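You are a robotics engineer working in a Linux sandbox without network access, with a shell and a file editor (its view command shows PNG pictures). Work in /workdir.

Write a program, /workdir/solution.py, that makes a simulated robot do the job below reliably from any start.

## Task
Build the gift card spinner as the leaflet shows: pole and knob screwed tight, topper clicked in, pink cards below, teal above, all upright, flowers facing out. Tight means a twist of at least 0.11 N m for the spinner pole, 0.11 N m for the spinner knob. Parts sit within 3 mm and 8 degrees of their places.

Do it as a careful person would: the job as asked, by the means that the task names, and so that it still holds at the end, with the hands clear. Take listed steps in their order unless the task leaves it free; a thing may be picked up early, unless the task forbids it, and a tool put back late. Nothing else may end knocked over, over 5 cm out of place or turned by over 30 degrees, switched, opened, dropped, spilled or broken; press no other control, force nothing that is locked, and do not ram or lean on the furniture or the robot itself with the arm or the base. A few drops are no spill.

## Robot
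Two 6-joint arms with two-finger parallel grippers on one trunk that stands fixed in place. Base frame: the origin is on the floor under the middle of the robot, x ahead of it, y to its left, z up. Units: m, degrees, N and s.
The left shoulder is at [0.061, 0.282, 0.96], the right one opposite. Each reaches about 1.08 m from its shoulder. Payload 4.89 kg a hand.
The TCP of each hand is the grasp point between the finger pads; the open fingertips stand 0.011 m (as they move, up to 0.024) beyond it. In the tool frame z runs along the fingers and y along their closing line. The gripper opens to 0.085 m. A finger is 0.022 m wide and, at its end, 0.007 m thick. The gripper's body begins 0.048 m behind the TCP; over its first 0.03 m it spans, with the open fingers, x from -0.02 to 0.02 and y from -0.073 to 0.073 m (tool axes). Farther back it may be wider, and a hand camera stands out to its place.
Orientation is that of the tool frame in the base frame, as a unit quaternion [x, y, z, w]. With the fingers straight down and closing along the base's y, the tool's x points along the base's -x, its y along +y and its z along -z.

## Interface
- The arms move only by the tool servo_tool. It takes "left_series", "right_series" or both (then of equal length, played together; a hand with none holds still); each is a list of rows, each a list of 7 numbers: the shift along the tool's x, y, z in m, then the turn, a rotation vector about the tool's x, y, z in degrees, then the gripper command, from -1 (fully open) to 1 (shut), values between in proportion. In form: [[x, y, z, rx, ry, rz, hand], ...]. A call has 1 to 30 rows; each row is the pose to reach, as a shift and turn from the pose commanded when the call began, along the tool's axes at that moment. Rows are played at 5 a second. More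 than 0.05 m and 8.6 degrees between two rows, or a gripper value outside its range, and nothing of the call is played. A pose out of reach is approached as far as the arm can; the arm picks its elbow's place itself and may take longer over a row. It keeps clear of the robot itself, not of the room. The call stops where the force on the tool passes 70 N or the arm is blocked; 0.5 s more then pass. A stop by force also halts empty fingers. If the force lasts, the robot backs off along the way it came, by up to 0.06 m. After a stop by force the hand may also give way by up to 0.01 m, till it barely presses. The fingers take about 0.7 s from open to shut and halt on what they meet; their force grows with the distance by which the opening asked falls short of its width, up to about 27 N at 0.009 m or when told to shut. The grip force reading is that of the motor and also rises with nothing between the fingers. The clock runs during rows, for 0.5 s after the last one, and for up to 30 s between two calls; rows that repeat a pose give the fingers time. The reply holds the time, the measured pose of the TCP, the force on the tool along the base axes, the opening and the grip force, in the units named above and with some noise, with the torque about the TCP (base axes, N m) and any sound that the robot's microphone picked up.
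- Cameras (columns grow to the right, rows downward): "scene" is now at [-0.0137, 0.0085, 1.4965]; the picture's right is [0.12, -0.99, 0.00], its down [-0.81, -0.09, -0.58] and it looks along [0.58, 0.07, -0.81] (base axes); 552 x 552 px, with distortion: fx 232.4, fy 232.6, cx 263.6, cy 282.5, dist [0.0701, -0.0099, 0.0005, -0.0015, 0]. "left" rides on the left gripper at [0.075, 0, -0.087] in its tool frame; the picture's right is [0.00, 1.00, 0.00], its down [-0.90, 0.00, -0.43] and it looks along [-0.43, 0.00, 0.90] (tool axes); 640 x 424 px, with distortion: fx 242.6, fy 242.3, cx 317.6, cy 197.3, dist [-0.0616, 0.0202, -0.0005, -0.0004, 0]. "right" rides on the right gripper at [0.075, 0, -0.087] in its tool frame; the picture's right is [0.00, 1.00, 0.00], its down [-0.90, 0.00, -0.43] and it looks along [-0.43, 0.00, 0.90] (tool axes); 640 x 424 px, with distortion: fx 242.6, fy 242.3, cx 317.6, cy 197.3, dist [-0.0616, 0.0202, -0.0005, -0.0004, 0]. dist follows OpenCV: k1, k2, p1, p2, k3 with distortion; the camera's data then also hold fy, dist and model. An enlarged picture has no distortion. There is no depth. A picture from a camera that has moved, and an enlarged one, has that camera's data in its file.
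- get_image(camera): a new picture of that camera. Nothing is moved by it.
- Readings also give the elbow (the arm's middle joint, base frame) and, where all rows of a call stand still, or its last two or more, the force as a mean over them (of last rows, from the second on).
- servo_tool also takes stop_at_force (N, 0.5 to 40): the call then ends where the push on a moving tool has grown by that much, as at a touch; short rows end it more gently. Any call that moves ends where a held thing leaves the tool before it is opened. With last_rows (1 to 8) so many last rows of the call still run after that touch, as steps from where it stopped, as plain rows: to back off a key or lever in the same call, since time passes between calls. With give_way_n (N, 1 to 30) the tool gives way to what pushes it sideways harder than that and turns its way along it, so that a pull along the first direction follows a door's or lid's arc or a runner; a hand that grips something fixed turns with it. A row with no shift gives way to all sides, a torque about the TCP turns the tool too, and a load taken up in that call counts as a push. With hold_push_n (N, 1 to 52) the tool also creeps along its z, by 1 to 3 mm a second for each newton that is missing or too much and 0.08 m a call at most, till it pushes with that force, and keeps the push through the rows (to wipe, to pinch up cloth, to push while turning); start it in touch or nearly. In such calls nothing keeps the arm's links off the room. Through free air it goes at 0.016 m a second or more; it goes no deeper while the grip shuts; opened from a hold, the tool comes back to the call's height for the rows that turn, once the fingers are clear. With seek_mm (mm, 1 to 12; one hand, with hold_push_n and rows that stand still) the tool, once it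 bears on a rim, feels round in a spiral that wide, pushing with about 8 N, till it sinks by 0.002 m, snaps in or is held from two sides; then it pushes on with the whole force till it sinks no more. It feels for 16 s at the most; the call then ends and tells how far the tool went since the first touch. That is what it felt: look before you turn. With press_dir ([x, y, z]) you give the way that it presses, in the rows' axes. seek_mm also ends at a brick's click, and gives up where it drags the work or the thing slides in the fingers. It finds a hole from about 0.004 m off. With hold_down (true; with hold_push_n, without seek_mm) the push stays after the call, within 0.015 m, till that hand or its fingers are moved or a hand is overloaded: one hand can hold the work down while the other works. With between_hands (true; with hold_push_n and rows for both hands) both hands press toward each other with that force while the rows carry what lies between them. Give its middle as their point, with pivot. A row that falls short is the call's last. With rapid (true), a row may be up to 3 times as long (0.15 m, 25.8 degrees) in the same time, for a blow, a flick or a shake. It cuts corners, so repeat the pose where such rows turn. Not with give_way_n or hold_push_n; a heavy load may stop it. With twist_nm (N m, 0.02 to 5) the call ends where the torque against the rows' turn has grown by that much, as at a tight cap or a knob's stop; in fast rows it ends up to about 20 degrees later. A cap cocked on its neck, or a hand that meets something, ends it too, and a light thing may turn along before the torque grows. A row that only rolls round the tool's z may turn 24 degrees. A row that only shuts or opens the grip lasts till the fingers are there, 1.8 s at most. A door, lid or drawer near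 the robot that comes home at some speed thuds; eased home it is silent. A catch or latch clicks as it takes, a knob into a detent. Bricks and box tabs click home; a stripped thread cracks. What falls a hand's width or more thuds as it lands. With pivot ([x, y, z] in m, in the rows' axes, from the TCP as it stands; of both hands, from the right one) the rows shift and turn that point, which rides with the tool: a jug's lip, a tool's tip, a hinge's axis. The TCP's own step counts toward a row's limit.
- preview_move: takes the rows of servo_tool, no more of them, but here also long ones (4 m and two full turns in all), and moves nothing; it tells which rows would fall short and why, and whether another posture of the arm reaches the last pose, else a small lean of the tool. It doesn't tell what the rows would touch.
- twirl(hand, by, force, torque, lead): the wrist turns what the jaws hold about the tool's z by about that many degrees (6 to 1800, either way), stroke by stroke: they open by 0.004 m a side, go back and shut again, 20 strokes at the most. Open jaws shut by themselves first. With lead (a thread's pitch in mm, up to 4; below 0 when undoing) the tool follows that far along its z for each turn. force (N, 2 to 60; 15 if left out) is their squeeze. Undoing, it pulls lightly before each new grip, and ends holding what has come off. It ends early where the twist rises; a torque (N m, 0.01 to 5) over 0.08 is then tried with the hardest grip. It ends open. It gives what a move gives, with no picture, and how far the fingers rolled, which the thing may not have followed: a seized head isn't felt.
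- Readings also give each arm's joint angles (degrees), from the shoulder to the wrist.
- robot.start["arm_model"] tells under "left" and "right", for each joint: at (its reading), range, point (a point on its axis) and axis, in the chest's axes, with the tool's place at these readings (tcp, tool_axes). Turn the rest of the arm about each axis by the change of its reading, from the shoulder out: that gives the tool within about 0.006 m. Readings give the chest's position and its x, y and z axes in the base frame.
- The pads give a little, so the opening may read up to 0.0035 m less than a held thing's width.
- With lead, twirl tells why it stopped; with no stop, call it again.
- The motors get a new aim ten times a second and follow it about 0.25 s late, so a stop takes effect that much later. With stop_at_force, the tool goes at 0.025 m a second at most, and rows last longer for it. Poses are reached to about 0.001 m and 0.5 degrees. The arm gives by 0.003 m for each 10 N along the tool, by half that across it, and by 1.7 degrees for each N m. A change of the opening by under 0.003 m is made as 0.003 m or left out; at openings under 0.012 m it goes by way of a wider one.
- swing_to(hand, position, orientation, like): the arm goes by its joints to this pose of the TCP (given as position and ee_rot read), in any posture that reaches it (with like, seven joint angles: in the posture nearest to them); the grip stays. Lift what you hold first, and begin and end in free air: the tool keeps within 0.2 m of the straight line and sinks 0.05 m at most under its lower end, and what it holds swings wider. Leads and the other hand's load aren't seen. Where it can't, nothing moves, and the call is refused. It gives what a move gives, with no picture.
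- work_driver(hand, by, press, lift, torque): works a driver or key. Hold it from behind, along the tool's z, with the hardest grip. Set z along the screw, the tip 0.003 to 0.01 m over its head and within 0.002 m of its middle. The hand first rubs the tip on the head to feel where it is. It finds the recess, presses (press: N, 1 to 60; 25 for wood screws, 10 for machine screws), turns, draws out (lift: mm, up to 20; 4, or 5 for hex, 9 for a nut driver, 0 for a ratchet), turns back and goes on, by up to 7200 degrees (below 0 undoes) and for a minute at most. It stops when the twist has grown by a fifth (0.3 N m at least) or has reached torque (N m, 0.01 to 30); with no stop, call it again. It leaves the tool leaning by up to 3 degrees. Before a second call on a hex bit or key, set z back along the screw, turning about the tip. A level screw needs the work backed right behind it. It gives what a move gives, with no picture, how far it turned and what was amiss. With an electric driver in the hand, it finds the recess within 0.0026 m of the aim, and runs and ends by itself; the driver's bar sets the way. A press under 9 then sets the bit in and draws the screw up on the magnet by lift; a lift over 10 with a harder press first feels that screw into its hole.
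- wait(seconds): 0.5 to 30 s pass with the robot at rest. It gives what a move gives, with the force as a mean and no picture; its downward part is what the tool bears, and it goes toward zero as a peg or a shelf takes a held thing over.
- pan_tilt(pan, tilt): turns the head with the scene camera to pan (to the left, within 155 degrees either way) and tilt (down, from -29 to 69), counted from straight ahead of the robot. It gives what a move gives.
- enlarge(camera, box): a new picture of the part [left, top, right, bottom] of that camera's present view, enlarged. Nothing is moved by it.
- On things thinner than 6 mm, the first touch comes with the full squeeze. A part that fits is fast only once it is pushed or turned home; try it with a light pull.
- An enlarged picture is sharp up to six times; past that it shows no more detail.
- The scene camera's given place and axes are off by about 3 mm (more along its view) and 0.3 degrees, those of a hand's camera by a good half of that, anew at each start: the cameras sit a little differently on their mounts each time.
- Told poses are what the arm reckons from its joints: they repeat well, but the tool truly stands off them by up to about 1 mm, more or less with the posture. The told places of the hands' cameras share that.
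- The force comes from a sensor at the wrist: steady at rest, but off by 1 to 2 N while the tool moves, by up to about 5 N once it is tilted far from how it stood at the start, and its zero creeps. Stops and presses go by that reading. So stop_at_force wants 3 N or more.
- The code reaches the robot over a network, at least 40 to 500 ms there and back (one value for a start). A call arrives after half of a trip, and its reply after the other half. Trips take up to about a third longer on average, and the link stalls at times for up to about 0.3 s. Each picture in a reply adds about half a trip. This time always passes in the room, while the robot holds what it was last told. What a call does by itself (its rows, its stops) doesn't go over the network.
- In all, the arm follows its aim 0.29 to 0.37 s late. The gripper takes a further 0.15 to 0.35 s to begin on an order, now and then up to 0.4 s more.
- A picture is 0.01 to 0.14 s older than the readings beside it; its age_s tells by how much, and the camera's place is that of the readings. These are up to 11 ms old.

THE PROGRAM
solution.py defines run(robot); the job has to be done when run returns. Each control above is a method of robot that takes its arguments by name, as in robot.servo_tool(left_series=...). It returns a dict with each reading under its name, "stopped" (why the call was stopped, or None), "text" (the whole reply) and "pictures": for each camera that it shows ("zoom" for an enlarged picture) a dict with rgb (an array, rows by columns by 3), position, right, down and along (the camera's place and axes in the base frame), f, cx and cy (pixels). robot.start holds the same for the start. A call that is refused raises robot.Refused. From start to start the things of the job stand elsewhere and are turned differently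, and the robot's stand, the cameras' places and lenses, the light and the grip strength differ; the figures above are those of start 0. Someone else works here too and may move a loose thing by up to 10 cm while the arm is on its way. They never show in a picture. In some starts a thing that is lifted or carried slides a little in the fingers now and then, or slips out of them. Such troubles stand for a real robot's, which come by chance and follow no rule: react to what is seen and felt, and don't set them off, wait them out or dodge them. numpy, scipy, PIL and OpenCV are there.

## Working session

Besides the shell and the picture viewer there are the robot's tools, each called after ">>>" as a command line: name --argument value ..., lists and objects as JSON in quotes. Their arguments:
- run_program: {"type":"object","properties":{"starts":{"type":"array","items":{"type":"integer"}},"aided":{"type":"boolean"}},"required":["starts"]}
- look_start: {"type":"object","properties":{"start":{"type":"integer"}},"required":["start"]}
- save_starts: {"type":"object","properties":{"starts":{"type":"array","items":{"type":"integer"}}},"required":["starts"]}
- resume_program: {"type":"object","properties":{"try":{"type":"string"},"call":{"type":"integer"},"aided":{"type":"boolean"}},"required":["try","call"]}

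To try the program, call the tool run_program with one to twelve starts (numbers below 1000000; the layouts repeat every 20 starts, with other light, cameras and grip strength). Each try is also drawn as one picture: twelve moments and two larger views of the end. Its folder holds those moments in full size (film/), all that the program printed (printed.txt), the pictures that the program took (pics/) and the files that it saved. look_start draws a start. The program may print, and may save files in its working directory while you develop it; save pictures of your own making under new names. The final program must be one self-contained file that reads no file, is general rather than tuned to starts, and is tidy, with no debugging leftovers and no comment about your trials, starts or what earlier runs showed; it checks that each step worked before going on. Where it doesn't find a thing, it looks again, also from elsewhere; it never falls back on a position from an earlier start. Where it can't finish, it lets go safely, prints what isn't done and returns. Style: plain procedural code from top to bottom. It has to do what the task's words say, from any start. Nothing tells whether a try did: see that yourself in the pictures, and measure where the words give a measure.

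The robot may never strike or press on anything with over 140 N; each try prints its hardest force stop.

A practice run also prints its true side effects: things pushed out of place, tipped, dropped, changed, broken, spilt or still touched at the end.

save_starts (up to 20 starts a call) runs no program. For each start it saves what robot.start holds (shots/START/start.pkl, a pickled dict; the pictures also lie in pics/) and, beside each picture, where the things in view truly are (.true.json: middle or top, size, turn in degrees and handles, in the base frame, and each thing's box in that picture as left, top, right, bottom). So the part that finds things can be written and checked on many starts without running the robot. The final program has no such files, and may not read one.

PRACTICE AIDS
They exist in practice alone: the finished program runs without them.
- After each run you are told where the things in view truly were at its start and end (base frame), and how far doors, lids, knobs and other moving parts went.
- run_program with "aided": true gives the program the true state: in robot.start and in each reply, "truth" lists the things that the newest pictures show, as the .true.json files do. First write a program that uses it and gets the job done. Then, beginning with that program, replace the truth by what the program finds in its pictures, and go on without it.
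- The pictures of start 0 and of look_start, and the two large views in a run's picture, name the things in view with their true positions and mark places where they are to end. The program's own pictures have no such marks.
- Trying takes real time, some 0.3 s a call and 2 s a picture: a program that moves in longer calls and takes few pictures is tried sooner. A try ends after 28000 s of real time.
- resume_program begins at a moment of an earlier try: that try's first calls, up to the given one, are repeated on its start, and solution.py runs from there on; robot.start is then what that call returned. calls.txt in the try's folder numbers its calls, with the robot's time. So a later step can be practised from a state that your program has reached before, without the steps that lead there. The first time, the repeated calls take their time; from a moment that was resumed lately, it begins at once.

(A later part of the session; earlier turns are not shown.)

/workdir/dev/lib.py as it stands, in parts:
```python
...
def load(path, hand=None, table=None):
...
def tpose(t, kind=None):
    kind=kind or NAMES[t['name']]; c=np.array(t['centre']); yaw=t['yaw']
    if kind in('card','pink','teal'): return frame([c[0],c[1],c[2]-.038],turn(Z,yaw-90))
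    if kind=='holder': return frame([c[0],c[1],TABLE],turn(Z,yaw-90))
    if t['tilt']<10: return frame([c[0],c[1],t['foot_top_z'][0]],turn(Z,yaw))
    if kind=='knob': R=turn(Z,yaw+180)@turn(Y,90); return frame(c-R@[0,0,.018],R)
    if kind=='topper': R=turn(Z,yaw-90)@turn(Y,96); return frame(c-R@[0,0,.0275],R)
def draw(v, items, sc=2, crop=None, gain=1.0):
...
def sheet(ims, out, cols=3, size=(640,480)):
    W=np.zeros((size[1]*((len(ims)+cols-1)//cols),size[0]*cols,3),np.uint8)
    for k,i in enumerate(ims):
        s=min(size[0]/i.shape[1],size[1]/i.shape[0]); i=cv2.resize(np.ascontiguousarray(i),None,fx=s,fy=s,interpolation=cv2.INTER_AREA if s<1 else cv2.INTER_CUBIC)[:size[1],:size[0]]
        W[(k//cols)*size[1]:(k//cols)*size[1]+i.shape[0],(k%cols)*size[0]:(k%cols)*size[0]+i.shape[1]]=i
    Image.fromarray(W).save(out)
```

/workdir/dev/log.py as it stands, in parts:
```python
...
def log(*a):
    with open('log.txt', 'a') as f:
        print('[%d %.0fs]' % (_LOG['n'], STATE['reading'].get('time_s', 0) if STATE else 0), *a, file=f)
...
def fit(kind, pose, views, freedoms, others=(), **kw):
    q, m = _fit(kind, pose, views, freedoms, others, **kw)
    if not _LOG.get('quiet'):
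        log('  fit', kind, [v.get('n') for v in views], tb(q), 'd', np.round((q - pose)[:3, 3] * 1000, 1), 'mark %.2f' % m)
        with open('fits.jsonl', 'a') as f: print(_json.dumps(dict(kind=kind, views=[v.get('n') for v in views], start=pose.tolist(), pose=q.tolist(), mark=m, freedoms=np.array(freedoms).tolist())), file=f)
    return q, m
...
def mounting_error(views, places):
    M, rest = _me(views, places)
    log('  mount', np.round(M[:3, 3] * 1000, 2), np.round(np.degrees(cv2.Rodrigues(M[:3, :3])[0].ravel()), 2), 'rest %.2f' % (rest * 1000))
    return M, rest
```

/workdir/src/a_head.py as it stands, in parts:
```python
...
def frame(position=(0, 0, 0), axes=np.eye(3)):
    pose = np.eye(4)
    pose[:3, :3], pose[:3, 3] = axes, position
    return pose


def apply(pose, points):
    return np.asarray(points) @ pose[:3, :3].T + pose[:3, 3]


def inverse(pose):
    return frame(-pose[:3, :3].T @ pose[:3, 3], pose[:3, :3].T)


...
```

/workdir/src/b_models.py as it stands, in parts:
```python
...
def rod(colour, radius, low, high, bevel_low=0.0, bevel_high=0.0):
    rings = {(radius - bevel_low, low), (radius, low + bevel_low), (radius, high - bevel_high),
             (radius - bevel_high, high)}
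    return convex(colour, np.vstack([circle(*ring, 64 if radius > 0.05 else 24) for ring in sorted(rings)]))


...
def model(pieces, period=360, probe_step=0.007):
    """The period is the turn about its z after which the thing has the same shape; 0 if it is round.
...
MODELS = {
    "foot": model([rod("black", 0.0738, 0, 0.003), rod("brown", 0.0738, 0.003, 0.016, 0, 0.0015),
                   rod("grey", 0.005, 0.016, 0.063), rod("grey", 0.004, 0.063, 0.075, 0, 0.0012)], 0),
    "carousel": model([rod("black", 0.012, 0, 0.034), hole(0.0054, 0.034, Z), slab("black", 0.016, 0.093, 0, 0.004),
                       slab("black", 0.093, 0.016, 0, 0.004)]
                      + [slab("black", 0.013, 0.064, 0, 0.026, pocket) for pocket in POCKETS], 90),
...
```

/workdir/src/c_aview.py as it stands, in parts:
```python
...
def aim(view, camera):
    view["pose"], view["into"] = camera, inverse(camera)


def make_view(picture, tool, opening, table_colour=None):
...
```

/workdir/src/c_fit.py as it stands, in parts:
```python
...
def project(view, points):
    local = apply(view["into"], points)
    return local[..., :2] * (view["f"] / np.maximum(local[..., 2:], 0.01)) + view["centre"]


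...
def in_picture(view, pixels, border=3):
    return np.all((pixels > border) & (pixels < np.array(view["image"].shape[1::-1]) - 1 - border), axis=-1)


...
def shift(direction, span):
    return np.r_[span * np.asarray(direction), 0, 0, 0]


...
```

>>> run_program --starts '[0,1,3,4,10,11,12,13]' --aided true

```text
start 0: the program ran to its end; ended at 265 s after 120 calls; force stops 0; side effects: none; picture: runs/011_start0/film.png
truly, at the start (base frame, m): spinner foot middle [0.876, 0.076, 0.777], turned -104.0 degrees; bearing ring middle [0.597, 0.159, 0.746], turned -2.0 degrees; card carousel middle [0.733, 0.273, 0.757], turned -75.0 degrees; gift card pack middle [0.652, 0.414, 0.786], turned -88.0 degrees; gift card pack middle [0.744, 0.418, 0.786], turned -88.0 degrees; gift card pack middle [0.745, -0.321, 0.786], turned -70.0 degrees; gift card pack middle [0.789, -0.305, 0.786], turned -70.0 degrees; card carousel middle [0.726, -0.115, 0.757], turned 60.0 degrees; gift card pack middle [0.698, 0.416, 0.786], turned -88.0 degrees; gift card pack middle [0.79, 0.42, 0.786], turned -88.0 degrees; gift card pack middle [0.702, -0.337, 0.786], turned -70.0 degrees; gift card pack middle [0.832, -0.289, 0.786], turned -70.0 degrees; spinner pole middle [0.844, -0.097, 0.803], turned -129.0 degrees; spinner knob middle [0.714, 0.157, 0.754], turned -74.0 degrees; price topper middle [0.974, -0.074, 0.746], turned 99.0 degrees; slotted card holder middle [0.767, -0.313, 0.752], turned -70.0 degrees
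truly, at the end (base frame, m): spinner foot middle [0.876, 0.076, 0.777], turned -104.0 degrees; bearing ring middle [0.597, 0.159, 0.746], turned -2.0 degrees; card carousel middle [0.733, 0.273, 0.757], turned -75.0 degrees; gift card pack middle [0.652, 0.414, 0.786], turned -88.0 degrees; gift card pack middle [0.744, 0.418, 0.786], turned -88.0 degrees; gift card pack middle [0.745, -0.321, 0.786], turned -70.0 degrees; gift card pack middle [0.789, -0.305, 0.786], turned -70.0 degrees; card carousel middle [0.726, -0.115, 0.757], turned 60.0 degrees; gift card pack middle [0.698, 0.416, 0.786], turned -88.0 degrees; gift card pack middle [0.79, 0.42, 0.786], turned -88.0 degrees; gift card pack middle [0.702, -0.337, 0.786], turned -70.0 degrees; gift card pack middle [0.832, -0.289, 0.786], turned -70.0 degrees; spinner pole middle [0.844, -0.097, 0.803], turned -129.0 degrees; spinner knob middle [0.714, 0.157, 0.754], turned -74.0 degrees; price topper middle [0.974, -0.074, 0.746], turned 99.0 degrees

start 1: the program ran to its end; ended at 138 s after 72 calls; force stops 0; side effects: none; picture: runs/011_start1/film.png
truly, at the start (base frame, m): spinner foot middle [0.833, 0.112, 0.777], turned -103.0 degrees; bearing ring middle [0.551, 0.21, 0.746], turned -149.0 degrees; card carousel middle [0.684, 0.322, 0.757], turned 71.0 degrees; gift card pack middle [0.621, 0.47, 0.786], turned -73.0 degrees; gift card pack middle [0.71, 0.497, 0.786], turned -73.0 degrees; gift card pack middle [0.771, -0.241, 0.786], turned -56.0 degrees; gift card pack middle [0.809, -0.215, 0.786], turned -56.0 degrees; card carousel middle [0.647, 0.079, 0.757], turned -63.0 degrees; gift card pack middle [0.666, 0.484, 0.786], turned -73.0 degrees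; gift card pack middle [0.754, 0.51, 0.786], turned -73.0 degrees; gift card pack middle [0.732, -0.266, 0.786], turned -56.0 degrees; gift card pack middle [0.847, -0.19, 0.786], turned -56.0 degrees; spinner pole middle [0.775, -0.01, 0.803], turned -64.0 degrees; spinner knob middle [0.66, 0.199, 0.754], turned -131.0 degrees; price topper middle [0.594, -0.066, 0.746], turned 69.0 degrees; slotted card holder middle [0.688, 0.49, 0.752], turned -73.0 degrees
truly, at the end (base frame, m): spinner foot middle [0.833, 0.112, 0.777], turned -103.0 degrees; bearing ring middle [0.551, 0.21, 0.746], turned -149.0 degrees; card carousel middle [0.684, 0.322, 0.757], turned 71.0 degrees; gift card pack middle [0.621, 0.47, 0.786], turned -73.0 degrees; gift card pack middle [0.71, 0.497, 0.786], turned -73.0 degrees; gift card pack middle [0.771, -0.241, 0.786], turned -56.0 degrees; gift card pack middle [0.809, -0.215, 0.786], turned -56.0 degrees; card carousel middle [0.647, 0.079, 0.757], turned -63.0 degrees; gift card pack middle [0.666, 0.484, 0.786], turned -73.0 degrees; gift card pack middle [0.754, 0.51, 0.786], turned -73.0 degrees; gift card pack middle [0.847, -0.19, 0.786], turned -56.0 degrees; spinner pole middle [0.775, -0.01, 0.803], turned -64.0 degrees; spinner knob middle [0.66, 0.199, 0.754], turned -131.0 degrees; price topper middle [0.594, -0.066, 0.746], turned 69.0 degrees; sign block middle [0.83, -0.105, 0.751], turned -90.0 degrees; leaflet middle [1.069, 0.146, 0.873], turned -92.0 degrees
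failed

start 3: the program ran to its end; ended at 239 s after 118 calls; force stops 0; side effects: none; picture: runs/011_start3/film.png
truly, at the start (base frame, m): spinner foot middle [0.873, -0.063, 0.777], turned -3.0 degrees; bearing ring middle [0.954, 0.201, 0.746], turned -4.0 degrees; card carousel middle [0.757, 0.14, 0.757], turned 113.0 degrees; gift card pack middle [0.725, 0.343, 0.786], turned -80.0 degrees; gift card pack middle [0.816, 0.359, 0.786], turned -80.0 degrees; gift card pack middle [0.755, -0.357, 0.786], turned -107.0 degrees; gift card pack middle [0.799, -0.371, 0.786], turned -107.0 degrees; card carousel middle [0.669, -0.053, 0.757], turned 146.0 degrees; gift card pack middle [0.771, 0.351, 0.786], turned -80.0 degrees; gift card pack middle [0.861, 0.367, 0.786], turned -80.0 degrees; gift card pack middle [0.711, -0.343, 0.786], turned -107.0 degrees; gift card pack middle [0.843, -0.384, 0.786], turned -107.0 degrees; spinner pole middle [0.766, -0.204, 0.803], turned -97.0 degrees; spinner knob middle [0.612, 0.363, 0.754], turned 25.0 degrees; price topper middle [0.615, -0.312, 0.746], turned 161.0 degrees; slotted card holder middle [0.793, 0.355, 0.752], turned -80.0 degrees
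truly, at the end (base frame, m): spinner foot middle [0.873, -0.063, 0.777], turned -3.0 degrees; bearing ring middle [0.954, 0.201, 0.746], turned -4.0 degrees; card carousel middle [0.757, 0.14, 0.757], turned 113.0 degrees; gift card pack middle [0.725, 0.343, 0.786], turned -80.0 degrees; gift card pack middle [0.816, 0.359, 0.786], turned -80.0 degrees; gift card pack middle [0.755, -0.357, 0.786], turned -107.0 degrees; gift card pack middle [0.799, -0.371, 0.786], turned -107.0 degrees; card carousel middle [0.669, -0.053, 0.757], turned 146.0 degrees; gift card pack middle [0.771, 0.351, 0.786], turned -80.0 degrees; gift card pack middle [0.861, 0.367, 0.786], turned -80.0 degrees; gift card pack middle [0.711, -0.343, 0.786], turned -107.0 degrees; gift card pack middle [0.843, -0.384, 0.786], turned -107.0 degrees; spinner pole middle [0.766, -0.204, 0.803], turned -97.0 degrees; spinner knob middle [0.612, 0.363, 0.754], turned 25.0 degrees; price topper middle [0.615, -0.312, 0.746], turned 161.0 degrees

start 4: the program ran to its end; ended at 237 s after 112 calls; force stops 0; side effects: none; picture: runs/011_start4/film.png
truly, at the start (base frame, m): spinner foot middle [0.785, -0.083, 0.777], turned -90.0 degrees; bearing ring middle [0.902, -0.05, 0.746], turned 156.0 degrees; card carousel middle [0.705, 0.096, 0.757], turned 3.0 degrees; gift card pack middle [0.699, 0.229, 0.786], turned -72.0 degrees; gift card pack middle [0.786, 0.258, 0.786], turned -72.0 degrees; gift card pack middle [0.849, -0.443, 0.786], turned -87.0 degrees; gift card pack middle [0.895, -0.44, 0.786], turned -87.0 degrees; card carousel middle [0.686, -0.261, 0.757], turned 107.0 degrees; gift card pack middle [0.743, 0.244, 0.786], turned -72.0 degrees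; gift card pack middle [0.83, 0.273, 0.786], turned -72.0 degrees; gift card pack middle [0.803, -0.445, 0.786], turned -87.0 degrees; gift card pack middle [0.941, -0.437, 0.786], turned -87.0 degrees; spinner pole middle [0.84, -0.202, 0.803], turned -89.0 degrees; spinner knob middle [0.94, 0.231, 0.754], turned 2.0 degrees; price topper middle [0.919, -0.124, 0.746], turned -87.0 degrees; slotted card holder middle [0.872, -0.441, 0.752], turned -87.0 degrees
truly, at the end (base frame, m): spinner foot middle [0.785, -0.083, 0.777], turned -90.0 degrees; bearing ring middle [0.902, -0.05, 0.746], turned 156.0 degrees; card carousel middle [0.705, 0.096, 0.757], turned 3.0 degrees; gift card pack middle [0.699, 0.229, 0.786], turned -72.0 degrees; gift card pack middle [0.786, 0.258, 0.786], turned -72.0 degrees; gift card pack middle [0.849, -0.443, 0.786], turned -87.0 degrees; gift card pack middle [0.895, -0.44, 0.786], turned -87.0 degrees; card carousel middle [0.686, -0.261, 0.757], turned 107.0 degrees; gift card pack middle [0.743, 0.244, 0.786], turned -72.0 degrees; gift card pack middle [0.83, 0.273, 0.786], turned -72.0 degrees; gift card pack middle [0.803, -0.445, 0.786], turned -87.0 degrees; gift card pack middle [0.941, -0.437, 0.786], turned -87.0 degrees; spinner pole middle [0.84, -0.202, 0.803], turned -89.0 degrees; spinner knob middle [0.94, 0.231, 0.754], turned 2.0 degrees; price topper middle [0.919, -0.124, 0.746], turned -87.0 degrees

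start 10: the program ran to its end; ended at 189 s after 92 calls; force stops 0; side effects: none; picture: runs/011_start10/film.png
truly, at the start (base frame, m): spinner foot middle [0.892, 0.086, 0.777], turned 86.0 degrees; bearing ring middle [0.997, 0.324, 0.746], turned -159.0 degrees; card carousel middle [0.718, 0.089, 0.757], turned 75.0 degrees; gift card pack middle [0.74, 0.303, 0.786], turned -101.0 degrees; gift card pack middle [0.831, 0.286, 0.786], turned -101.0 degrees; gift card pack middle [0.713, -0.391, 0.786], turned -112.0 degrees; gift card pack middle [0.755, -0.409, 0.786], turned -112.0 degrees; card carousel middle [0.768, -0.102, 0.757], turned 54.0 degrees; gift card pack middle [0.786, 0.295, 0.786], turned -101.0 degrees; gift card pack middle [0.876, 0.278, 0.786], turned -101.0 degrees; gift card pack middle [0.67, -0.374, 0.786], turned -112.0 degrees; gift card pack middle [0.798, -0.426, 0.786], turned -112.0 degrees; spinner pole middle [0.896, -0.088, 0.803], turned -111.0 degrees; spinner knob middle [0.671, 0.239, 0.754], turned -49.0 degrees; price topper middle [0.949, -0.169, 0.746], turned -159.0 degrees; slotted card holder middle [0.808, 0.291, 0.752], turned -101.0 degrees
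truly, at the end (base frame, m): spinner foot middle [0.892, 0.086, 0.777], turned 86.0 degrees; bearing ring middle [0.997, 0.324, 0.746], turned -159.0 degrees; card carousel middle [0.718, 0.089, 0.757], turned 75.0 degrees; gift card pack middle [0.74, 0.303, 0.786], turned -101.0 degrees; gift card pack middle [0.831, 0.286, 0.786], turned -101.0 degrees; gift card pack middle [0.713, -0.391, 0.786], turned -112.0 degrees; gift card pack middle [0.755, -0.409, 0.786], turned -112.0 degrees; card carousel middle [0.768, -0.102, 0.757], turned 54.0 degrees; gift card pack middle [0.786, 0.295, 0.786], turned -101.0 degrees; gift card pack middle [0.876, 0.278, 0.786], turned -101.0 degrees; gift card pack middle [0.67, -0.374, 0.786], turned -112.0 degrees; gift card pack middle [0.798, -0.426, 0.786], turned -112.0 degrees; spinner pole middle [0.896, -0.088, 0.803], turned -111.0 degrees; spinner knob middle [0.671, 0.239, 0.754], turned -49.0 degrees; price topper middle [0.949, -0.169, 0.746], turned -159.0 degrees

start 11: the program ran to its end; ended at 220 s after 95 calls; force stops 0; side effects: none; picture: runs/011_start11/film.png
truly, at the start (base frame, m): spinner foot middle [0.782, 0.077, 0.777], turned -89.0 degrees; bearing ring middle [0.92, 0.379, 0.746], turned -31.0 degrees; card carousel middle [0.712, 0.241, 0.757], turned -94.0 degrees; gift card pack middle [0.637, 0.382, 0.786], turned -65.0 degrees; gift card pack middle [0.72, 0.421, 0.786], turned -65.0 degrees; gift card pack middle [0.855, -0.292, 0.786], turned -115.0 degrees; gift card pack middle [0.897, -0.311, 0.786], turned -115.0 degrees; card carousel middle [0.776, -0.113, 0.757], turned 177.0 degrees; gift card pack middle [0.679, 0.402, 0.786], turned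 -65.0 degrees; gift card pack middle [0.762, 0.44, 0.786], turned -65.0 degrees; gift card pack middle [0.813, -0.273, 0.786], turned -115.0 degrees; gift card pack middle [0.939, -0.33, 0.786], turned -115.0 degrees; spinner pole middle [0.917, 0.026, 0.803], turned -67.0 degrees; spinner knob middle [0.97, 0.47, 0.754], turned -131.0 degrees; price topper middle [0.855, 0.213, 0.746], turned -159.0 degrees; slotted card holder middle [0.7, 0.411, 0.752], turned -65.0 degrees
truly, at the end (base frame, m): spinner foot middle [0.782, 0.077, 0.777], turned -89.0 degrees; bearing ring middle [0.92, 0.379, 0.746], turned -31.0 degrees; card carousel middle [0.712, 0.241, 0.757], turned -94.0 degrees; gift card pack middle [0.637, 0.382, 0.786], turned -65.0 degrees; gift card pack middle [0.72, 0.421, 0.786], turned -65.0 degrees; gift card pack middle [0.855, -0.292, 0.786], turned -115.0 degrees; gift card pack middle [0.897, -0.311, 0.786], turned -115.0 degrees; card carousel middle [0.776, -0.113, 0.757], turned 177.0 degrees; gift card pack middle [0.679, 0.402, 0.786], turned -65.0 degrees; gift card pack middle [0.762, 0.44, 0.786], turned -65.0 degrees; gift card pack middle [0.813, -0.273, 0.786], turned -115.0 degrees; gift card pack middle [0.939, -0.33, 0.786], turned -115.0 degrees; spinner pole middle [0.917, 0.026, 0.803], turned -67.0 degrees; spinner knob middle [0.97, 0.47, 0.754], turned -131.0 degrees; price topper middle [0.855, 0.213, 0.746], turned -159.0 degrees; slotted card holder middle [0.7, 0.411, 0.752], turned -65.0 degrees

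start 12: the program ran to its end; ended at 218 s after 94 calls; force stops 0; side effects: none; picture: runs/011_start12/film.png
truly, at the start (base frame, m): spinner foot middle [0.69, -0.046, 0.777], turned 86.0 degrees; bearing ring middle [0.845, -0.012, 0.746], turned 36.0 degrees; card carousel middle [0.653, 0.13, 0.757], turned 172.0 degrees; gift card pack middle [0.784, 0.289, 0.786], turned -124.0 degrees; gift card pack middle [0.86, 0.237, 0.786], turned -124.0 degrees; gift card pack middle [0.682, -0.457, 0.786], turned -66.0 degrees; gift card pack middle [0.724, -0.438, 0.786], turned -66.0 degrees; card carousel middle [0.727, -0.276, 0.757], turned -82.0 degrees; gift card pack middle [0.822, 0.263, 0.786], turned -124.0 degrees; gift card pack middle [0.898, 0.211, 0.786], turned -124.0 degrees; gift card pack middle [0.64, -0.476, 0.786], turned -66.0 degrees; gift card pack middle [0.766, -0.419, 0.786], turned -66.0 degrees; spinner pole middle [0.941, -0.157, 0.803], turned -106.0 degrees; spinner knob middle [0.927, 0.033, 0.754], turned -128.0 degrees; price topper middle [0.868, -0.097, 0.746], turned 24.0 degrees; slotted card holder middle [0.841, 0.25, 0.752], turned -124.0 degrees
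truly, at the end (base frame, m): spinner foot middle [0.69, -0.046, 0.777], turned 86.0 degrees; bearing ring middle [0.845, -0.012, 0.746], turned 36.0 degrees; card carousel middle [0.653, 0.13, 0.757], turned 172.0 degrees; gift card pack middle [0.784, 0.289, 0.786], turned -124.0 degrees; gift card pack middle [0.86, 0.237, 0.786], turned -124.0 degrees; gift card pack middle [0.682, -0.457, 0.786], turned -66.0 degrees; gift card pack middle [0.724, -0.438, 0.786], turned -66.0 degrees; card carousel middle [0.727, -0.276, 0.757], turned -82.0 degrees; gift card pack middle [0.822, 0.263, 0.786], turned -124.0 degrees; gift card pack middle [0.898, 0.211, 0.786], turned -124.0 degrees; gift card pack middle [0.64, -0.476, 0.786], turned -66.0 degrees; gift card pack middle [0.766, -0.419, 0.786], turned -66.0 degrees; spinner pole middle [0.941, -0.157, 0.803], turned -106.0 degrees; spinner knob middle [0.927, 0.033, 0.754], turned -128.0 degrees; price topper middle [0.868, -0.097, 0.746], turned 24.0 degrees; slotted card holder middle [0.703, -0.447, 0.752], turned -66.0 degrees

start 13: the program ran to its end; ended at 244 s after 122 calls; force stops 0; side effects: none; picture: runs/011_start13/film.png
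truly, at the start (base frame, m): spinner foot middle [0.802, 0.099, 0.777], turned 172.0 degrees; bearing ring middle [0.626, 0.079, 0.746], turned -81.0 degrees; card carousel middle [0.566, 0.193, 0.757], turned 159.0 degrees; gift card pack middle [0.674, 0.365, 0.786], turned -61.0 degrees; gift card pack middle [0.755, 0.409, 0.786], turned -61.0 degrees; gift card pack middle [0.673, -0.259, 0.786], turned -91.0 degrees; gift card pack middle [0.719, -0.259, 0.786], turned -91.0 degrees; card carousel middle [0.669, -0.113, 0.757], turned -25.0 degrees; gift card pack middle [0.714, 0.387, 0.786], turned -61.0 degrees; gift card pack middle [0.795, 0.432, 0.786], turned -61.0 degrees; gift card pack middle [0.627, -0.258, 0.786], turned -91.0 degrees; gift card pack middle [0.765, -0.26, 0.786], turned -91.0 degrees; spinner pole middle [0.883, -0.026, 0.803], turned -68.0 degrees; spinner knob middle [0.873, 0.409, 0.754], turned 161.0 degrees; price topper middle [0.678, -0.39, 0.746], turned 62.0 degrees; slotted card holder middle [0.696, -0.259, 0.752], turned -91.0 degrees
truly, at the end (base frame, m): spinner foot middle [0.802, 0.099, 0.777], turned 172.0 degrees; bearing ring middle [0.626, 0.079, 0.746], turned -81.0 degrees; card carousel middle [0.662, 0.205, 0.757], turned 156.0 degrees; gift card pack middle [0.674, 0.365, 0.786], turned -61.0 degrees; gift card pack middle [0.755, 0.409, 0.786], turned -61.0 degrees; gift card pack middle [0.673, -0.259, 0.786], turned -91.0 degrees; gift card pack middle [0.719, -0.259, 0.786], turned -91.0 degrees; card carousel middle [0.669, -0.113, 0.757], turned -25.0 degrees; gift card pack middle [0.714, 0.387, 0.786], turned -61.0 degrees; gift card pack middle [0.795, 0.432, 0.786], turned -61.0 degrees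; gift card pack middle [0.627, -0.258, 0.786], turned -91.0 degrees; gift card pack middle [0.765, -0.26, 0.786], turned -91.0 degrees; spinner pole middle [0.883, -0.026, 0.803], turned -68.0 degrees; spinner knob middle [0.873, 0.409, 0.754], turned 161.0 degrees; price topper middle [0.678, -0.39, 0.746], turned 62.0 degrees
```

```bash
cd /workdir && tail -8 runs/011_start1/log.txt | cut -c1-220; for s in 0 3 4 10 11 12 13; do echo == $s; grep -E "mount|reply" runs/011_start$s/log.txt | cut -c1-160; done; grep -E "search|at |settled|fit [^f]" runs/011_start13/log.txt | cut -c1-230 | tail -42; ls runs/011_start13/pics | head -12; ls runs/011_start13/v* | head -3
```

```text
[72 137s] Traceback (most recent call last):
  File "solution.py", line 791, in run
    get_bearings()
    ~~~~~~~~~~~~^^
  File "solution.py", line 729, in get_bearings
    raise Trouble("the foot is not to be found")
<run_path>.Trouble: the foot is not to be found

== 0
[15 30s]   mount [-1.14  0.02 -0.42] [ 0.13  0.08 -0.07] rest 0.37
[30 63s]   mount [0.76 0.45 0.05] [-0.28 -0.03 -0.33] rest 0.84
== 3
[16 30s]   mount [-0.3   1.63 -0.5 ] [-0.12 -0.09 -0.2 ] rest 0.57
[31 60s]   mount [-0.95  0.67  0.76] [-0.01 -0.02 -0.13] rest 0.36
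== 4
[16 30s]   mount [-1.76  1.71 -2.13] [ 0.04  0.02 -0.27] rest 0.85
[31 62s]   mount [-0.39  3.15 -3.59] [-0.05 -0.09 -0.04] rest 0.40
== 10
[15 28s]   mount [ 3.26  1.31 -1.76] [ 0.02 -0.37 -0.13] rest 1.71
[30 58s]   mount [-2.6   2.7  -6.38] [-0.05  0.39  0.29] rest 1.68
== 11
[15 32s]   mount [ 2.02  0.77 -0.67] [ 0.   -0.12 -0.08] rest 0.17
[30 64s]   mount [ 1.53  0.65 -4.16] [-0.02  0.03  0.02] rest 0.19
== 12
[16 32s]   mount [ 1.23  0.3  -3.01] [ 0.01 -0.02 -0.02] rest 0.35
[31 65s]   mount [ 0.18  1.05 -4.41] [-0.04  0.07  0.03] rest 0.18
== 13
[15 29s]   mount [ 1.76 -0.26 -2.62] [-0.13 -0.12 -0.08] rest 0.32
[30 58s]   mount [1.53 0.21 2.43] [ 0.14  0.1  -0.03] rest 0.45
[50 106s] at (0.6669 -0.1127 0.8307 y57.0 p0.5) [-0.2 -0.   0.7]
[53 111s] settled [0.2 0.4 0.4]
[54 111s]   fit carousel [54] (0.6679 -0.1113 0.7400 x64.9 tilt0.0/0) d [0.8 1.3 0. ] mark 0.47
[55 114s] at (0.6672 -0.1124 0.8303 y116.8 p-0.0) [0.1 0.3 0.3]
[58 118s] settled [-0.1 -0.3  0.3]
[59 118s]   fit carousel [59] (0.6671 -0.1118 0.7400 x64.9 tilt0.0/0) d [-0.   0.9  0. ] mark 0.48
[61 127s] at (0.7177 -0.2588 0.8703 y-76.2 p-0.2) [0.1 0.2 0.3]
[62 129s] settled [0.1 0.2 0.2]
[63 129s]   fit pink [63] (0.7188 -0.2586 0.7480 x-0.8 tilt0.0/0) d [1.1 0.4 0. ] mark 0.56
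[64 134s] at (0.7170 -0.2588 0.8696 y43.5 p-0.0) [-0.6  0.2 -0.4]
[67 138s] settled [-0.5 -0.6 -0.1]
[68 138s]   fit pink [68] (0.7185 -0.2574 0.7480 x-1.0 tilt0.0/0) d [0.9 1.6 0. ] mark 0.59
[69 142s] at (0.7178 -0.2587 0.8703 y103.5 p0.0) [0.2 0.3 0.3]
[72 146s] settled [0.2 0.1 0.6]
[73 146s]   fit pink [73] (0.7179 -0.2575 0.7480 x-0.7 tilt0.0/0) d [0.3 1.5 0. ] mark 0.73
[75 156s] at (0.6234 0.0775 0.8315 y-121.0 p0.1) [-1.  -1.5  1.5]
[78 160s] settled [-0.6 -0.1  0. ]
[79 160s]   fit ring [79] (0.6249 0.0795 0.7400 x0.0 tilt0.0/0) d [0.5 0.4 0. ] mark 0.73
[80 166s] at (0.6249 0.0789 0.8304 y-1.5 p0.1) [ 0.5 -0.1  0.4]
[83 170s] settled [ 0.4 -0.  -0.8]
[84 170s]   fit ring [84] (0.6253 0.0796 0.7400 x0.0 tilt0.0/0) d [0.9 0.6 0. ] mark 0.64
[85 173s] at (0.6245 0.0788 0.8303 y58.8 p0.0) [ 0.1 -0.2  0.3]
[88 177s] settled [0.1 0.1 0.2]
[89 177s]   fit ring [89] (0.6250 0.0799 0.7400 x0.0 tilt0.0/0) d [0.5 0.8 0. ] mark 0.65
[91 186s] at (0.6349 -0.3669 0.9098 y-84.7 p0.3) [ 0.8 -1.8 -0.2]
[94 190s] settled [-0.3 -0.  -0.3]
[95 190s]   fit pole [95] (0.6366 -0.3610 0.7400 x0.0 tilt0.0/0) d [2.5 4.1 0. ] mark 0.18
[96 196s] at (0.6338 -0.3654 0.9098 y35.2 p-0.1) [-0.3 -0.3 -0.2]
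[99 200s] settled [-0.2  0.5  0. ]
[100 200s]   fit pole [100] (0.6395 -0.3683 0.7400 x0.0 tilt0.0/0) d [ 5.4 -3.2  0. ] mark 0.19
[101 203s] at (0.6342 -0.3653 0.9101 y95.5 p0.0) [ 0.1 -0.2  0.1]
[101 203s] settled [ 0.1 -0.2  0.1]
[102 203s]   fit pole [102] (0.6334 -0.3705 0.7400 x0.0 tilt0.0/0) d [-0.7 -5.4  0. ] mark 0.15
[105 214s] at (0.8716 0.4102 0.8294 y-90.6 p0.2) [ 0.5  1.2 -0.6]
[108 218s] settled [ 0.4 -0.1 -0.4]
[109 218s]   fit knob [109] (0.8893 0.4028 0.7540 x161.0 tilt90.0/161) d [ 1.3 -0.1  0. ] mark 0.68
[110 224s] at (0.8710 0.4092 0.8303 y29.7 p0.1) [-0.1  0.2  0.3]
[113 228s] settled [ 0.  -0.2  0.4]
[114 228s]   fit knob [114] (0.8898 0.4033 0.7540 x161.1 tilt90.0/161) d [1.8 0.5 0. ] mark 0.70
[115 232s] at (0.8712 0.4087 0.8300 y88.9 p0.4) [ 0.1 -0.3  0. ]
[118 236s] settled [-1.   0.6  0.1]
[119 236s]   fit knob [119] (0.8892 0.4035 0.7540 x160.9 tilt90.0/161) d [1.2 0.6 0. ] mark 0.65
000_left.json
000_left.png
000_right.json
000_right.png
000_scene.json
000_scene.png
004_zoom.json
004_zoom.png
006_zoom.json
006_zoom.png
009_zoom.json
009_zoom.png
runs/011_start13/v003.json
runs/011_start13/v005.json
runs/011_start13/v007.json
```

```bash
cd /workdir && cat >> dev/lib.py <<'EOF'
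def view_of(run, n):
    d=json.load(open(f'{run}/v{n:03d}.json'))
    cand=sorted(glob.glob(f'{run}/pics/*_zoom.json')); vs=sorted(glob.glob(f'{run}/v*.json'))
    f=cand[vs.index(f'{run}/v{n:03d}.json')-len(vs)]
    d['rgb']=np.array(Image.open(f[:-4]+'png').convert('RGB')); r=d['read']; h=d['side']
    tool=frame(r[h+'_position'],Rotation.from_quat(r[h+'_ee_rot']).as_matrix())
    v=make_view(d,tool,min(r[h+'_grip_width'],.085),np.float32(d['table'])); aim(v,v['told']@np.array(d['correction']))
    v.update(rgb=d['rgb'],truth=d.get('truth') or [],side=h,n=n,w=r[h+'_grip_width']); return v
def fits_of(run):
    F=[json.loads(l) for l in open(run+'/fits.jsonl')]
    for f in F: f['pose']=np.array(f['pose']); f['start']=np.array(f['start'])
    return F
EOF
cat > dev/show.py <<'EOF'
# show.py run n n n ... : the views with the fits made on them
exec(open('/workdir/dev/lib.py').read())
run=sys.argv[1] if '/' in sys.argv[1] else 'runs/'+sys.argv[1]
F=fits_of(run); ims=[]
for n in map(int,sys.argv[2:]):
    v=view_of(run,n); last={}
    for f in F:
        if n in f['views']: last[f['kind']]=f['pose']
    ims.append(draw(v,list(last.items()),2,None,1.3))
sheet(ims,'m.png',min(3,len(ims)),(640,424) if len(ims)>2 else (900,600))
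EOF
head -30 runs/011_start1/log.txt | cut -c1-200; grep -E "fit foot" runs/011_start10/log.txt | cut -c1-200;  for s in 0 3 4 10 11 12 13; do echo == $s; grep -E "search (po|pi|te|kn|to)" runs/011_start$s/log.txt | sed -E 's/\[[0-9]+, [0-9, ]+\]//; s/\(\[[^]]*\], //g; s/^\[[^]]*\] *search//' | tr -d '\n' | cut -c1-260; echo; done
```

```text
[5 10s]   search foot [3, 5] [([0.829, 0.112, 0.778], 0.48), ([0.816, -0.155, 0.778], 0.21)]
[7 16s]   fit foot [7] (0.8331 0.1124 0.7383 x0.0 tilt0.0/0) d [ 4.4  0.6 -1.7] mark 0.69
[9 18s]   fit foot [9] (0.8331 0.1123 0.7388 x0.0 tilt0.0/0) d [ 4.5  0.5 -1.2] mark 0.68
[11 23s]   fit foot [11] (0.8322 0.1128 0.7389 x0.0 tilt0.0/0) d [ 3.6  0.9 -1.1] mark 0.59
[13 27s]   fit foot [13] (0.8318 0.1125 0.7389 x0.0 tilt0.0/0) d [ 3.2  0.7 -1.1] mark 0.56
[15 30s]   fit foot [15] (0.8317 0.1125 0.7390 x0.0 tilt0.0/0) d [ 3.1  0.7 -1. ] mark 0.57
[15 30s]   mount [-0.34  0.68 -1.02] [-0.01 -0.04 -0.01] rest 0.50
[20 41s]   search foot [18, 20] [([0.829, 0.112, 0.778], 0.52), ([1.169, -0.175, 0.778], 0.23)]
[22 45s]   fit foot [22] (0.8342 0.1143 0.7316 x0.0 tilt0.0/0) d [ 4.8  2.1 -8.4] mark 0.49
[24 48s]   fit foot [24] (0.8331 0.1135 0.7370 x0.0 tilt0.0/0) d [ 3.7  1.3 -3. ] mark 0.56
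[26 52s]   fit foot [26] (0.8331 0.1150 0.7359 x0.0 tilt0.0/0) d [ 3.8  2.8 -4.1] mark 0.51
[28 57s]   fit foot [28] (0.8317 0.1142 0.7364 x0.0 tilt0.0/0) d [ 2.3  2.  -3.6] mark 0.52
[30 59s]   fit foot [30] (0.8315 0.1140 0.7354 x0.0 tilt0.0/0) d [ 2.1  1.8 -4.6] mark 0.47
[30 59s]   mount [-2.04  1.62 -4.58] [0.04 0.2  0.19] rest 3.19
[34 67s]   search foot [32, 34] [([0.83, 0.112, 0.778], 0.52), ([1.181, -0.118, 0.778], 0.23)]
[36 71s]   fit foot [36] (0.8346 0.1146 0.7311 x0.0 tilt0.0/0) d [ 4.9  2.4 -8.9] mark 0.45
[38 73s]   fit foot [38] (0.8329 0.1137 0.7372 x0.0 tilt0.0/0) d [ 3.2  1.4 -2.8] mark 0.56
[40 78s]   fit foot [40] (0.8334 0.1153 0.7361 x0.0 tilt0.0/0) d [ 3.7  3.  -3.9] mark 0.52
[42 83s]   fit foot [42] (0.8316 0.1144 0.7365 x0.0 tilt0.0/0) d [ 1.9  2.2 -3.5] mark 0.52
[44 85s]   fit foot [44] (0.8315 0.1141 0.7354 x0.0 tilt0.0/0) d [ 1.8  1.8 -4.6] mark 0.47
[44 85s]   mount [-2.12  1.59 -4.57] [0.04 0.22 0.14] rest 3.71
[48 93s]   search foot [46, 48] [([0.829, 0.112, 0.778], 0.52), ([1.154, -0.241, 0.778], 0.22)]
[50 97s]   fit foot [50] (0.8346 0.1144 0.7311 x0.0 tilt0.0/0) d [ 5.3  2.1 -8.9] mark 0.45
[52 99s]   fit foot [52] (0.8329 0.1139 0.7373 x0.0 tilt0.0/0) d [ 3.6  1.7 -2.7] mark 0.56
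[54 104s]   fit foot [54] (0.8333 0.1150 0.7360 x0.0 tilt0.0/0) d [ 3.9  2.8 -4. ] mark 0.51
[56 108s]   fit foot [56] (0.8315 0.1144 0.7361 x0.0 tilt0.0/0) d [ 2.2  2.1 -3.9] mark 0.53
[58 111s]   fit foot [58] (0.8331 0.1150 0.7323 x0.0 tilt0.0/0) d [ 3.8  2.8 -7.7] mark 0.43
[58 111s]   mount [-0.93  3.01 -4.95] [ 0.23  0.11 -0.09] rest 3.33
[62 119s]   search foot [60, 62] [([0.83, 0.112, 0.778], 0.5), ([1.169, -0.174, 0.778], 0.21)]
[64 123s]   fit foot [64] (0.8342 0.1144 0.7313 x0.0 tilt0.0/0) d [ 4.5  2.1 -8.7] mark 0.47
[7 14s]   fit foot [7] (0.8919 0.0861 0.7387 x0.0 tilt0.0/0) d [ 3.3  2.9 -1.3] mark 0.60
[9 17s]   fit foot [9] (0.8913 0.0868 0.7393 x0.0 tilt0.0/0) d [ 2.7  3.6 -0.7] mark 0.65
[11 21s]   fit foot [11] (0.8915 0.0840 0.7372 x0.0 tilt0.0/0) d [ 2.9  0.8 -2.8] mark 0.56
[13 26s]   fit foot [13] (0.8925 0.0851 0.7383 x0.0 tilt0.0/0) d [ 4.   1.9 -1.7] mark 0.58
[15 28s]   fit foot [15] (0.8936 0.0850 0.7357 x0.0 tilt0.0/0) d [ 5.1  1.8 -4.3] mark 0.50
[22 44s]   fit foot [22] (0.8930 0.0869 0.7301 x0.0 tilt0.0/0) d [ 7.8  4.  -9.9] mark 0.49
[24 46s]   fit foot [24] (0.8924 0.0860 0.7329 x0.0 tilt0.0/0) d [ 7.3  3.2 -7.1] mark 0.52
[26 51s]   fit foot [26] (0.8928 0.0867 0.7334 x0.0 tilt0.0/0) d [ 7.6  3.9 -6.6] mark 0.52
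[28 55s]   fit foot [28] (0.8918 0.0860 0.7353 x0.0 tilt0.0/0) d [ 6.7  3.1 -4.7] mark 0.51
[30 58s]   fit foot [30] (0.8932 0.0865 0.7331 x0.0 tilt0.0/0) d [ 8.   3.6 -6.9] mark 0.48
== 0
 pink  [0.64), 0.58), 0.58), 0.52), 0.38)] teal  [0.67), 0.61), 0.56), 0.51), 0.31)] topper  [0.58), 0.32)] pole  [0.4), 0.27)] knob  [0.6), 0.51)]

== 3
 pink  [0.61), 0.59), 0.56), 0.32), 0.31)] teal  [0.61), 0.6), 0.58), 0.46), 0.34)] topper  [0.61), 0.55)] pole  [0.45), 0.34)] knob  [0.71), 0.31)]

== 4
 pink  [0.64), 0.55), 0.52), 0.44), 0.37)] teal  [0.58), 0.58), 0.54), 0.41), 0.37)] topper  [0.64), 0.38)] pole  [0.39), 0.29)] knob  [0.63)]

== 10
 pink  [0.57), 0.53), 0.46), 0.4), 0.38)] teal  [0.62), 0.58), 0.46), 0.37), 0.34)] topper  [0.59), 0.28)] pole  [0.4), 0.4)] knob  [0.69), 0.51)]

== 11
 pink  [0.61), 0.57), 0.52), 0.43), 0.37)] teal  [0.56), 0.44), 0.42), 0.41), 0.32)] topper  [0.56), 0.53)] pole  [0.27), 0.26)] knob  [0.78), 0.0)]

== 12
 pink  [0.67), 0.66), 0.62), 0.35), 0.34)] teal  [0.65), 0.55), 0.54), 0.47), 0.43)] topper  [0.58), 0.5)] pole  [0.24), 0.24)] knob  [0.65), 0.56)]

== 13
 pink  [0.67), 0.65), 0.62), 0.56), 0.32)] teal  [0.58), 0.58), 0.54), 0.5), 0.36)] topper  [0.65), 0.3)] pole  [0.29), 0.19)] knob  [0.68), 0.36)]
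```

```bash
cd /workdir && python dev/show.py 011_start1 22 24 7 && cp m.png m2.png && python - <<'EOF'
exec(open('/workdir/dev/lib.py').read())
ims=[]
for s in (11,12,13):
    run=f'runs/011_start{s}'
    l=[l for l in open(run+'/log.txt') if 'search pole' in l][0]; ns=eval(l[l.index('pole')+5:l.index(']',l.index('pole'))+1])
    vs=[view_of(run,n) for n in ns]
    t=[t for v in vs for t in v['truth'] if 'pole' in t['name']][0]; p=tpose(t); c=p[:3,3]+[0,0,.08]
    for v in vs:
        u=project(v,c).astype(int)
        if in_picture(v,u,-20):
            im=np.pad(v['rgb'],((70,70),(70,70),(0,0))); g=np.pad(v['colours']['grey'],70)
            a=im[u[1]:u[1]+140,u[0]:u[0]+140]; b=np.dstack([(g[u[1]:u[1]+140,u[0]:u[0]+140]*255).astype(np.uint8)]*3)
            if a.shape[:2]==(140,140): ims.append(np.vstack([a[::-1,::-1],b[::-1,::-1]]))
sheet(ims[:10],'m.png',10,(196,392))
a=Image.open('m2.png'); b=Image.open('m.png'); W=Image.new('RGB',(1960,816)); W.paste(a,(0,0)); W.paste(b,(0,424)); W.save('m.png')
EOF
```

```text
(no output)
```

View /workdir/m.png

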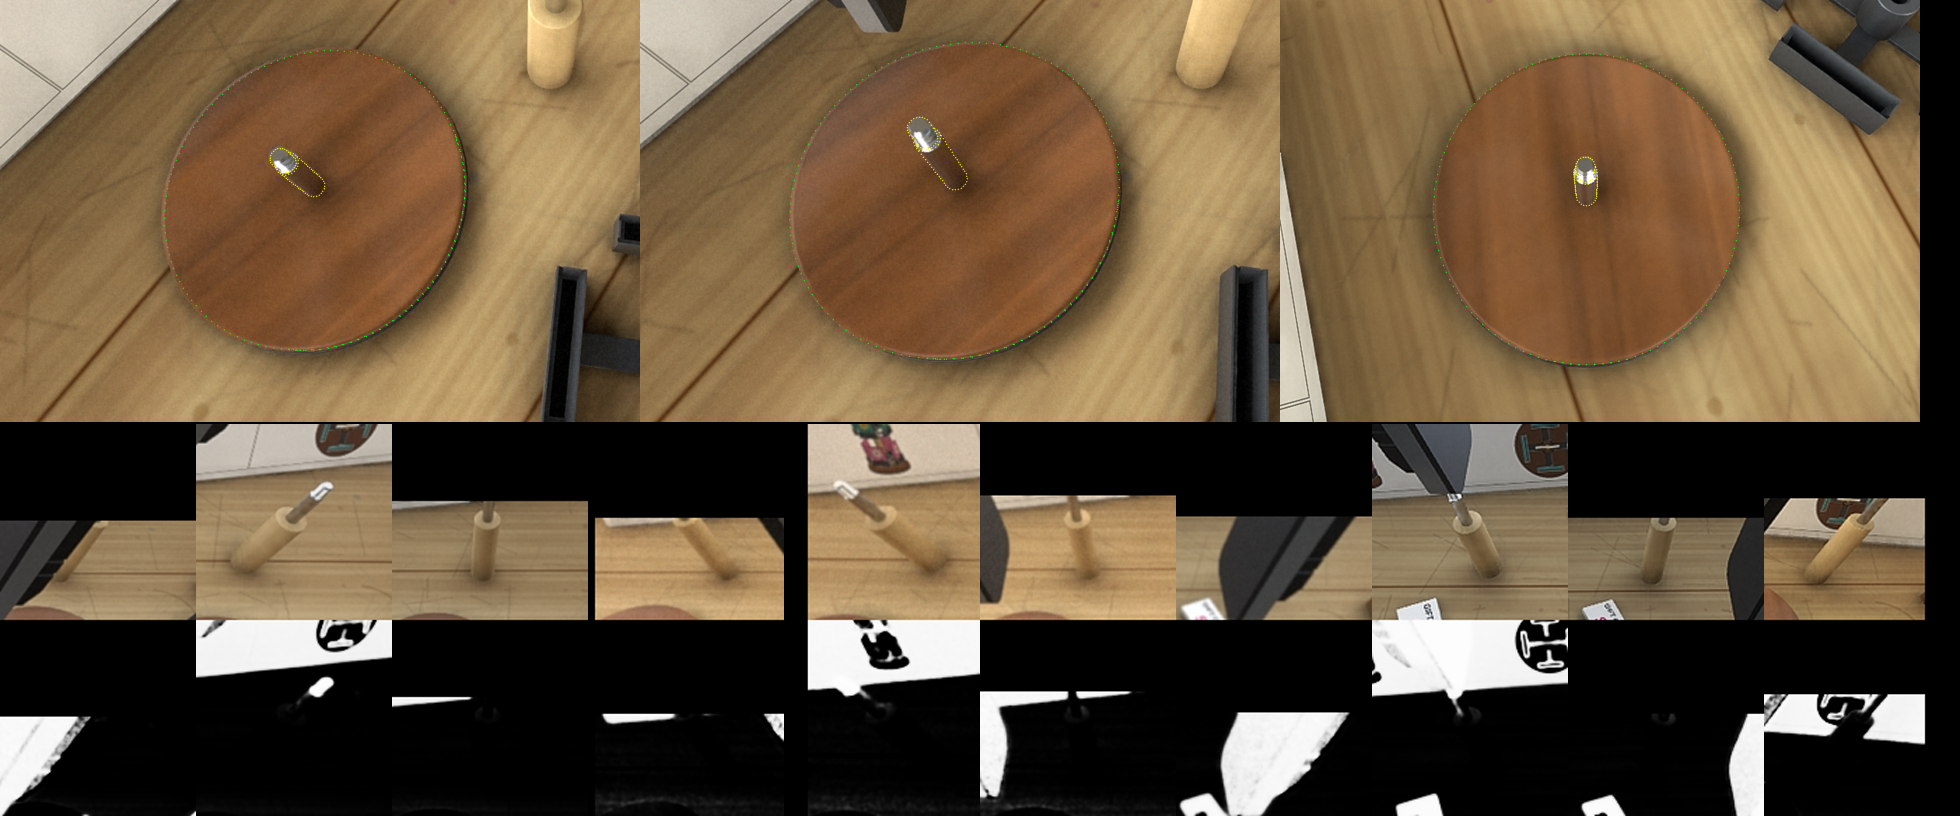

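```bash
cd /workdir && cat > dev/t5.py <<'EOF'
exec(open('/workdir/dev/lib.py').read())
sets=[]
for run in sorted(glob.glob('runs/011_*')):
    F=[f for f in fits_of(run) if f['kind']=='foot'][:10]
    for k in (0,5):
        vs=[view_of(run,f['views'][0]) for f in F[k:k+5]]
        for v in vs: aim(v,v['told'])
        sets.append((run[9:],vs,F[k]['start']))
def go(show=False):
    out=[]
    for name,vs,p in sets:
        r=[fit('foot',p,[v],[shift(a,.009) for a in (X,Y,Z)]) for v in vs]; pl=[q[:3,3] for q,m in r]
        M,res=mounting_error(vs,pl); cor=np.array([apply(v['told']@M@inverse(v['told']),q) for v,q in zip(vs,pl)]); d=(cor-cor.mean(0))*1000
        out.append((np.mean([m for q,m in r]),res*1000,np.sqrt((d[:,:2]**2).mean()),d[[0,4],2].mean()-d[1:4,2].mean(),M[2,3]*1000,M[1,3]*1000))
        if show: print(name,np.round(M[:3,3]*1000,1),np.round([m for q,m in r],2),np.round(d,1).tolist())
    return np.mean(out,0)
def foot(r,h0,b0,b1,top=.016): MODELS['foot']=model([rod("brown", r, h0, top, b0, b1),rod("grey", 0.005, 0.016, 0.063), rod("grey", 0.004, 0.063, 0.075, 0, 0.0012)],0)
if __name__=='__main__':
  print('old',go())
  for a in eval(sys.argv[1]): foot(*a); print(a,go(),flush=True)
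  go(True)
EOF
python dev/t5.py "[(.0738,.002,0,.0015),(.0738,.004,0,.0015),(.0738,.005,0,.0015),(.0738,.003,.001,.0015),(.0738,.003,0,.0025),(.0738,.003,0,.0005),(.0738,.003,0,.0015)]"
```

```text
old [ 0.5981  0.7583  0.1941 -0.6777 -2.0002  1.0411]
(0.0738, 0.002, 0, 0.0015) [ 0.6511  0.8143  0.2035 -0.697  -2.1053  1.1195]
(0.0738, 0.004, 0, 0.0015) [ 0.657   0.7423  0.1706 -0.7742 -1.9935  1.2299]
(0.0738, 0.005, 0, 0.0015) [ 0.6583  0.7033  0.1688 -0.7037 -1.9167  1.1657]
(0.0738, 0.003, 0.001, 0.0015) [ 0.657   0.7423  0.1706 -0.7742 -1.9935  1.2299]
(0.0738, 0.003, 0, 0.0025) [ 0.6544  0.743   0.1704 -0.7692 -1.0951  0.8175]
(0.0738, 0.003, 0, 0.0005) [ 0.6533  0.7846  0.1835 -0.5706 -2.9488  1.412 ]
(0.0738, 0.003, 0, 0.0015) [ 0.6551  0.7137  0.1806 -0.6876 -2.0083  1.1568]
start0 [-1.1  0.  -0.4] [0.72 0.71 0.71 0.7  0.71] [[0.2, -0.2, -0.2], [-0.2, 0.2, 0.1], [0.0, -0.1, 0.4], [-0.3, 0.2, 0.0], [0.3, -0.2, -0.2]]
start0 [ 0.   1.  -0.2] [0.69 0.71 0.69 0.69 0.71] [[0.2, -0.1, -0.7], [-0.3, -0.0, 0.9], [-0.0, 0.2, 0.1], [-0.3, -0.0, 0.6], [0.4, -0.1, -0.8]]
start1 [-0.3  0.7 -1. ] [0.72 0.71 0.63 0.59 0.6 ] [[0.0, 0.1, -0.5], [0.2, -0.1, -0.0], [-0.2, -0.2, 0.2], [0.0, 0.1, 0.1], [-0.0, 0.1, 0.2]]
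start1 [ 2.7  2.4 -4.3] [0.59 0.63 0.59 0.58 0.56] [[-0.3, 0.2, -0.4], [0.2, -0.2, 1.0], [-0.0, 0.1, 0.2], [-0.4, -0.9, 1.5], [0.5, 0.8, -2.3]]
start10 [ 3.2  1.3 -1.8] [0.67 0.67 0.62 0.62 0.56] [[-0.0, -0.0, 0.4], [0.2, 0.3, 1.4], [0.0, -0.4, -0.6], [-1.0, 0.4, 0.5], [0.8, -0.2, -1.7]]
start10 [-2.5  2.7 -6.4] [0.6  0.61 0.63 0.62 0.61] [[0.8, 0.7, -1.7], [-0.8, -0.5, 0.7], [0.3, -0.1, 0.5], [-0.3, -0.0, 1.5], [0.1, -0.1, -1.0]]
start11 [ 2.   0.8 -0.7] [0.7  0.68 0.68 0.68 0.68] [[0.2, -0.1, 0.1], [-0.1, -0.0, -0.0], [-0.1, 0.0, 0.0], [0.0, 0.0, 0.1], [0.1, 0.0, -0.2]]
start11 [ 1.5  0.6 -4.1] [0.69 0.68 0.67 0.68 0.68] [[0.0, 0.0, 0.0], [0.0, -0.0, 0.1], [-0.0, -0.1, -0.0], [-0.1, -0.0, 0.1], [0.1, 0.1, -0.2]]
start12 [ 1.2  0.3 -3. ] [0.63 0.63 0.59 0.59 0.62] [[0.1, -0.0, -0.2], [-0.1, 0.0, 0.2], [-0.0, -0.1, 0.3], [-0.1, 0.1, -0.0], [0.1, -0.0, -0.2]]
start12 [ 0.2  1.  -4.4] [0.68 0.66 0.63 0.69 0.69] [[0.1, 0.2, -0.0], [0.0, -0.1, 0.2], [-0.0, -0.1, -0.1], [-0.2, -0.1, 0.0], [0.1, 0.2, -0.1]]
start13 [ 1.8 -0.3 -2.6] [0.74 0.72 0.69 0.68 0.7 ] [[-0.0, 0.0, 0.1], [-0.0, -0.0, 0.0], [0.0, -0.0, 0.3], [0.1, -0.0, -0.1], [-0.1, 0.0, -0.3]]
start13 [1.5 0.2 2.4] [0.7  0.7  0.65 0.7  0.71] [[0.1, -0.0, -0.1], [-0.0, 0.0, 0.1], [-0.1, -0.1, 0.1], [-0.1, -0.0, 0.4], [0.1, 0.1, -0.4]]
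start3 [ 0.3  2.2 -0.7] [0.7  0.69 0.64 0.62 0.63] [[-0.1, 0.0, -0.5], [0.1, 0.1, 0.7], [0.2, -0.1, 0.1], [-0.2, 0.1, 0.4], [0.0, -0.1, -0.7]]
start3 [-0.9  0.7  0.8] [0.66 0.64 0.62 0.62 0.64] [[0.0, -0.1, -0.3], [-0.1, 0.2, 0.4], [0.2, -0.1, 0.1], [-0.2, -0.0, 0.3], [0.0, -0.1, -0.4]]
start4 [-1.8  1.7 -2.1] [0.66 0.64 0.59 0.64 0.62] [[-0.2, -0.1, 0.0], [0.0, 0.1, 0.6], [0.2, 0.2, 0.2], [-0.1, 0.1, 0.1], [0.1, -0.3, -0.8]]
start4 [-0.4  3.1 -3.6] [0.63 0.62 0.63 0.61 0.61] [[-0.0, -0.1, -0.0], [-0.1, 0.2, 0.1], [0.2, 0.0, -0.4], [-0.0, -0.0, 0.3], [-0.1, -0.1, 0.0]]
```

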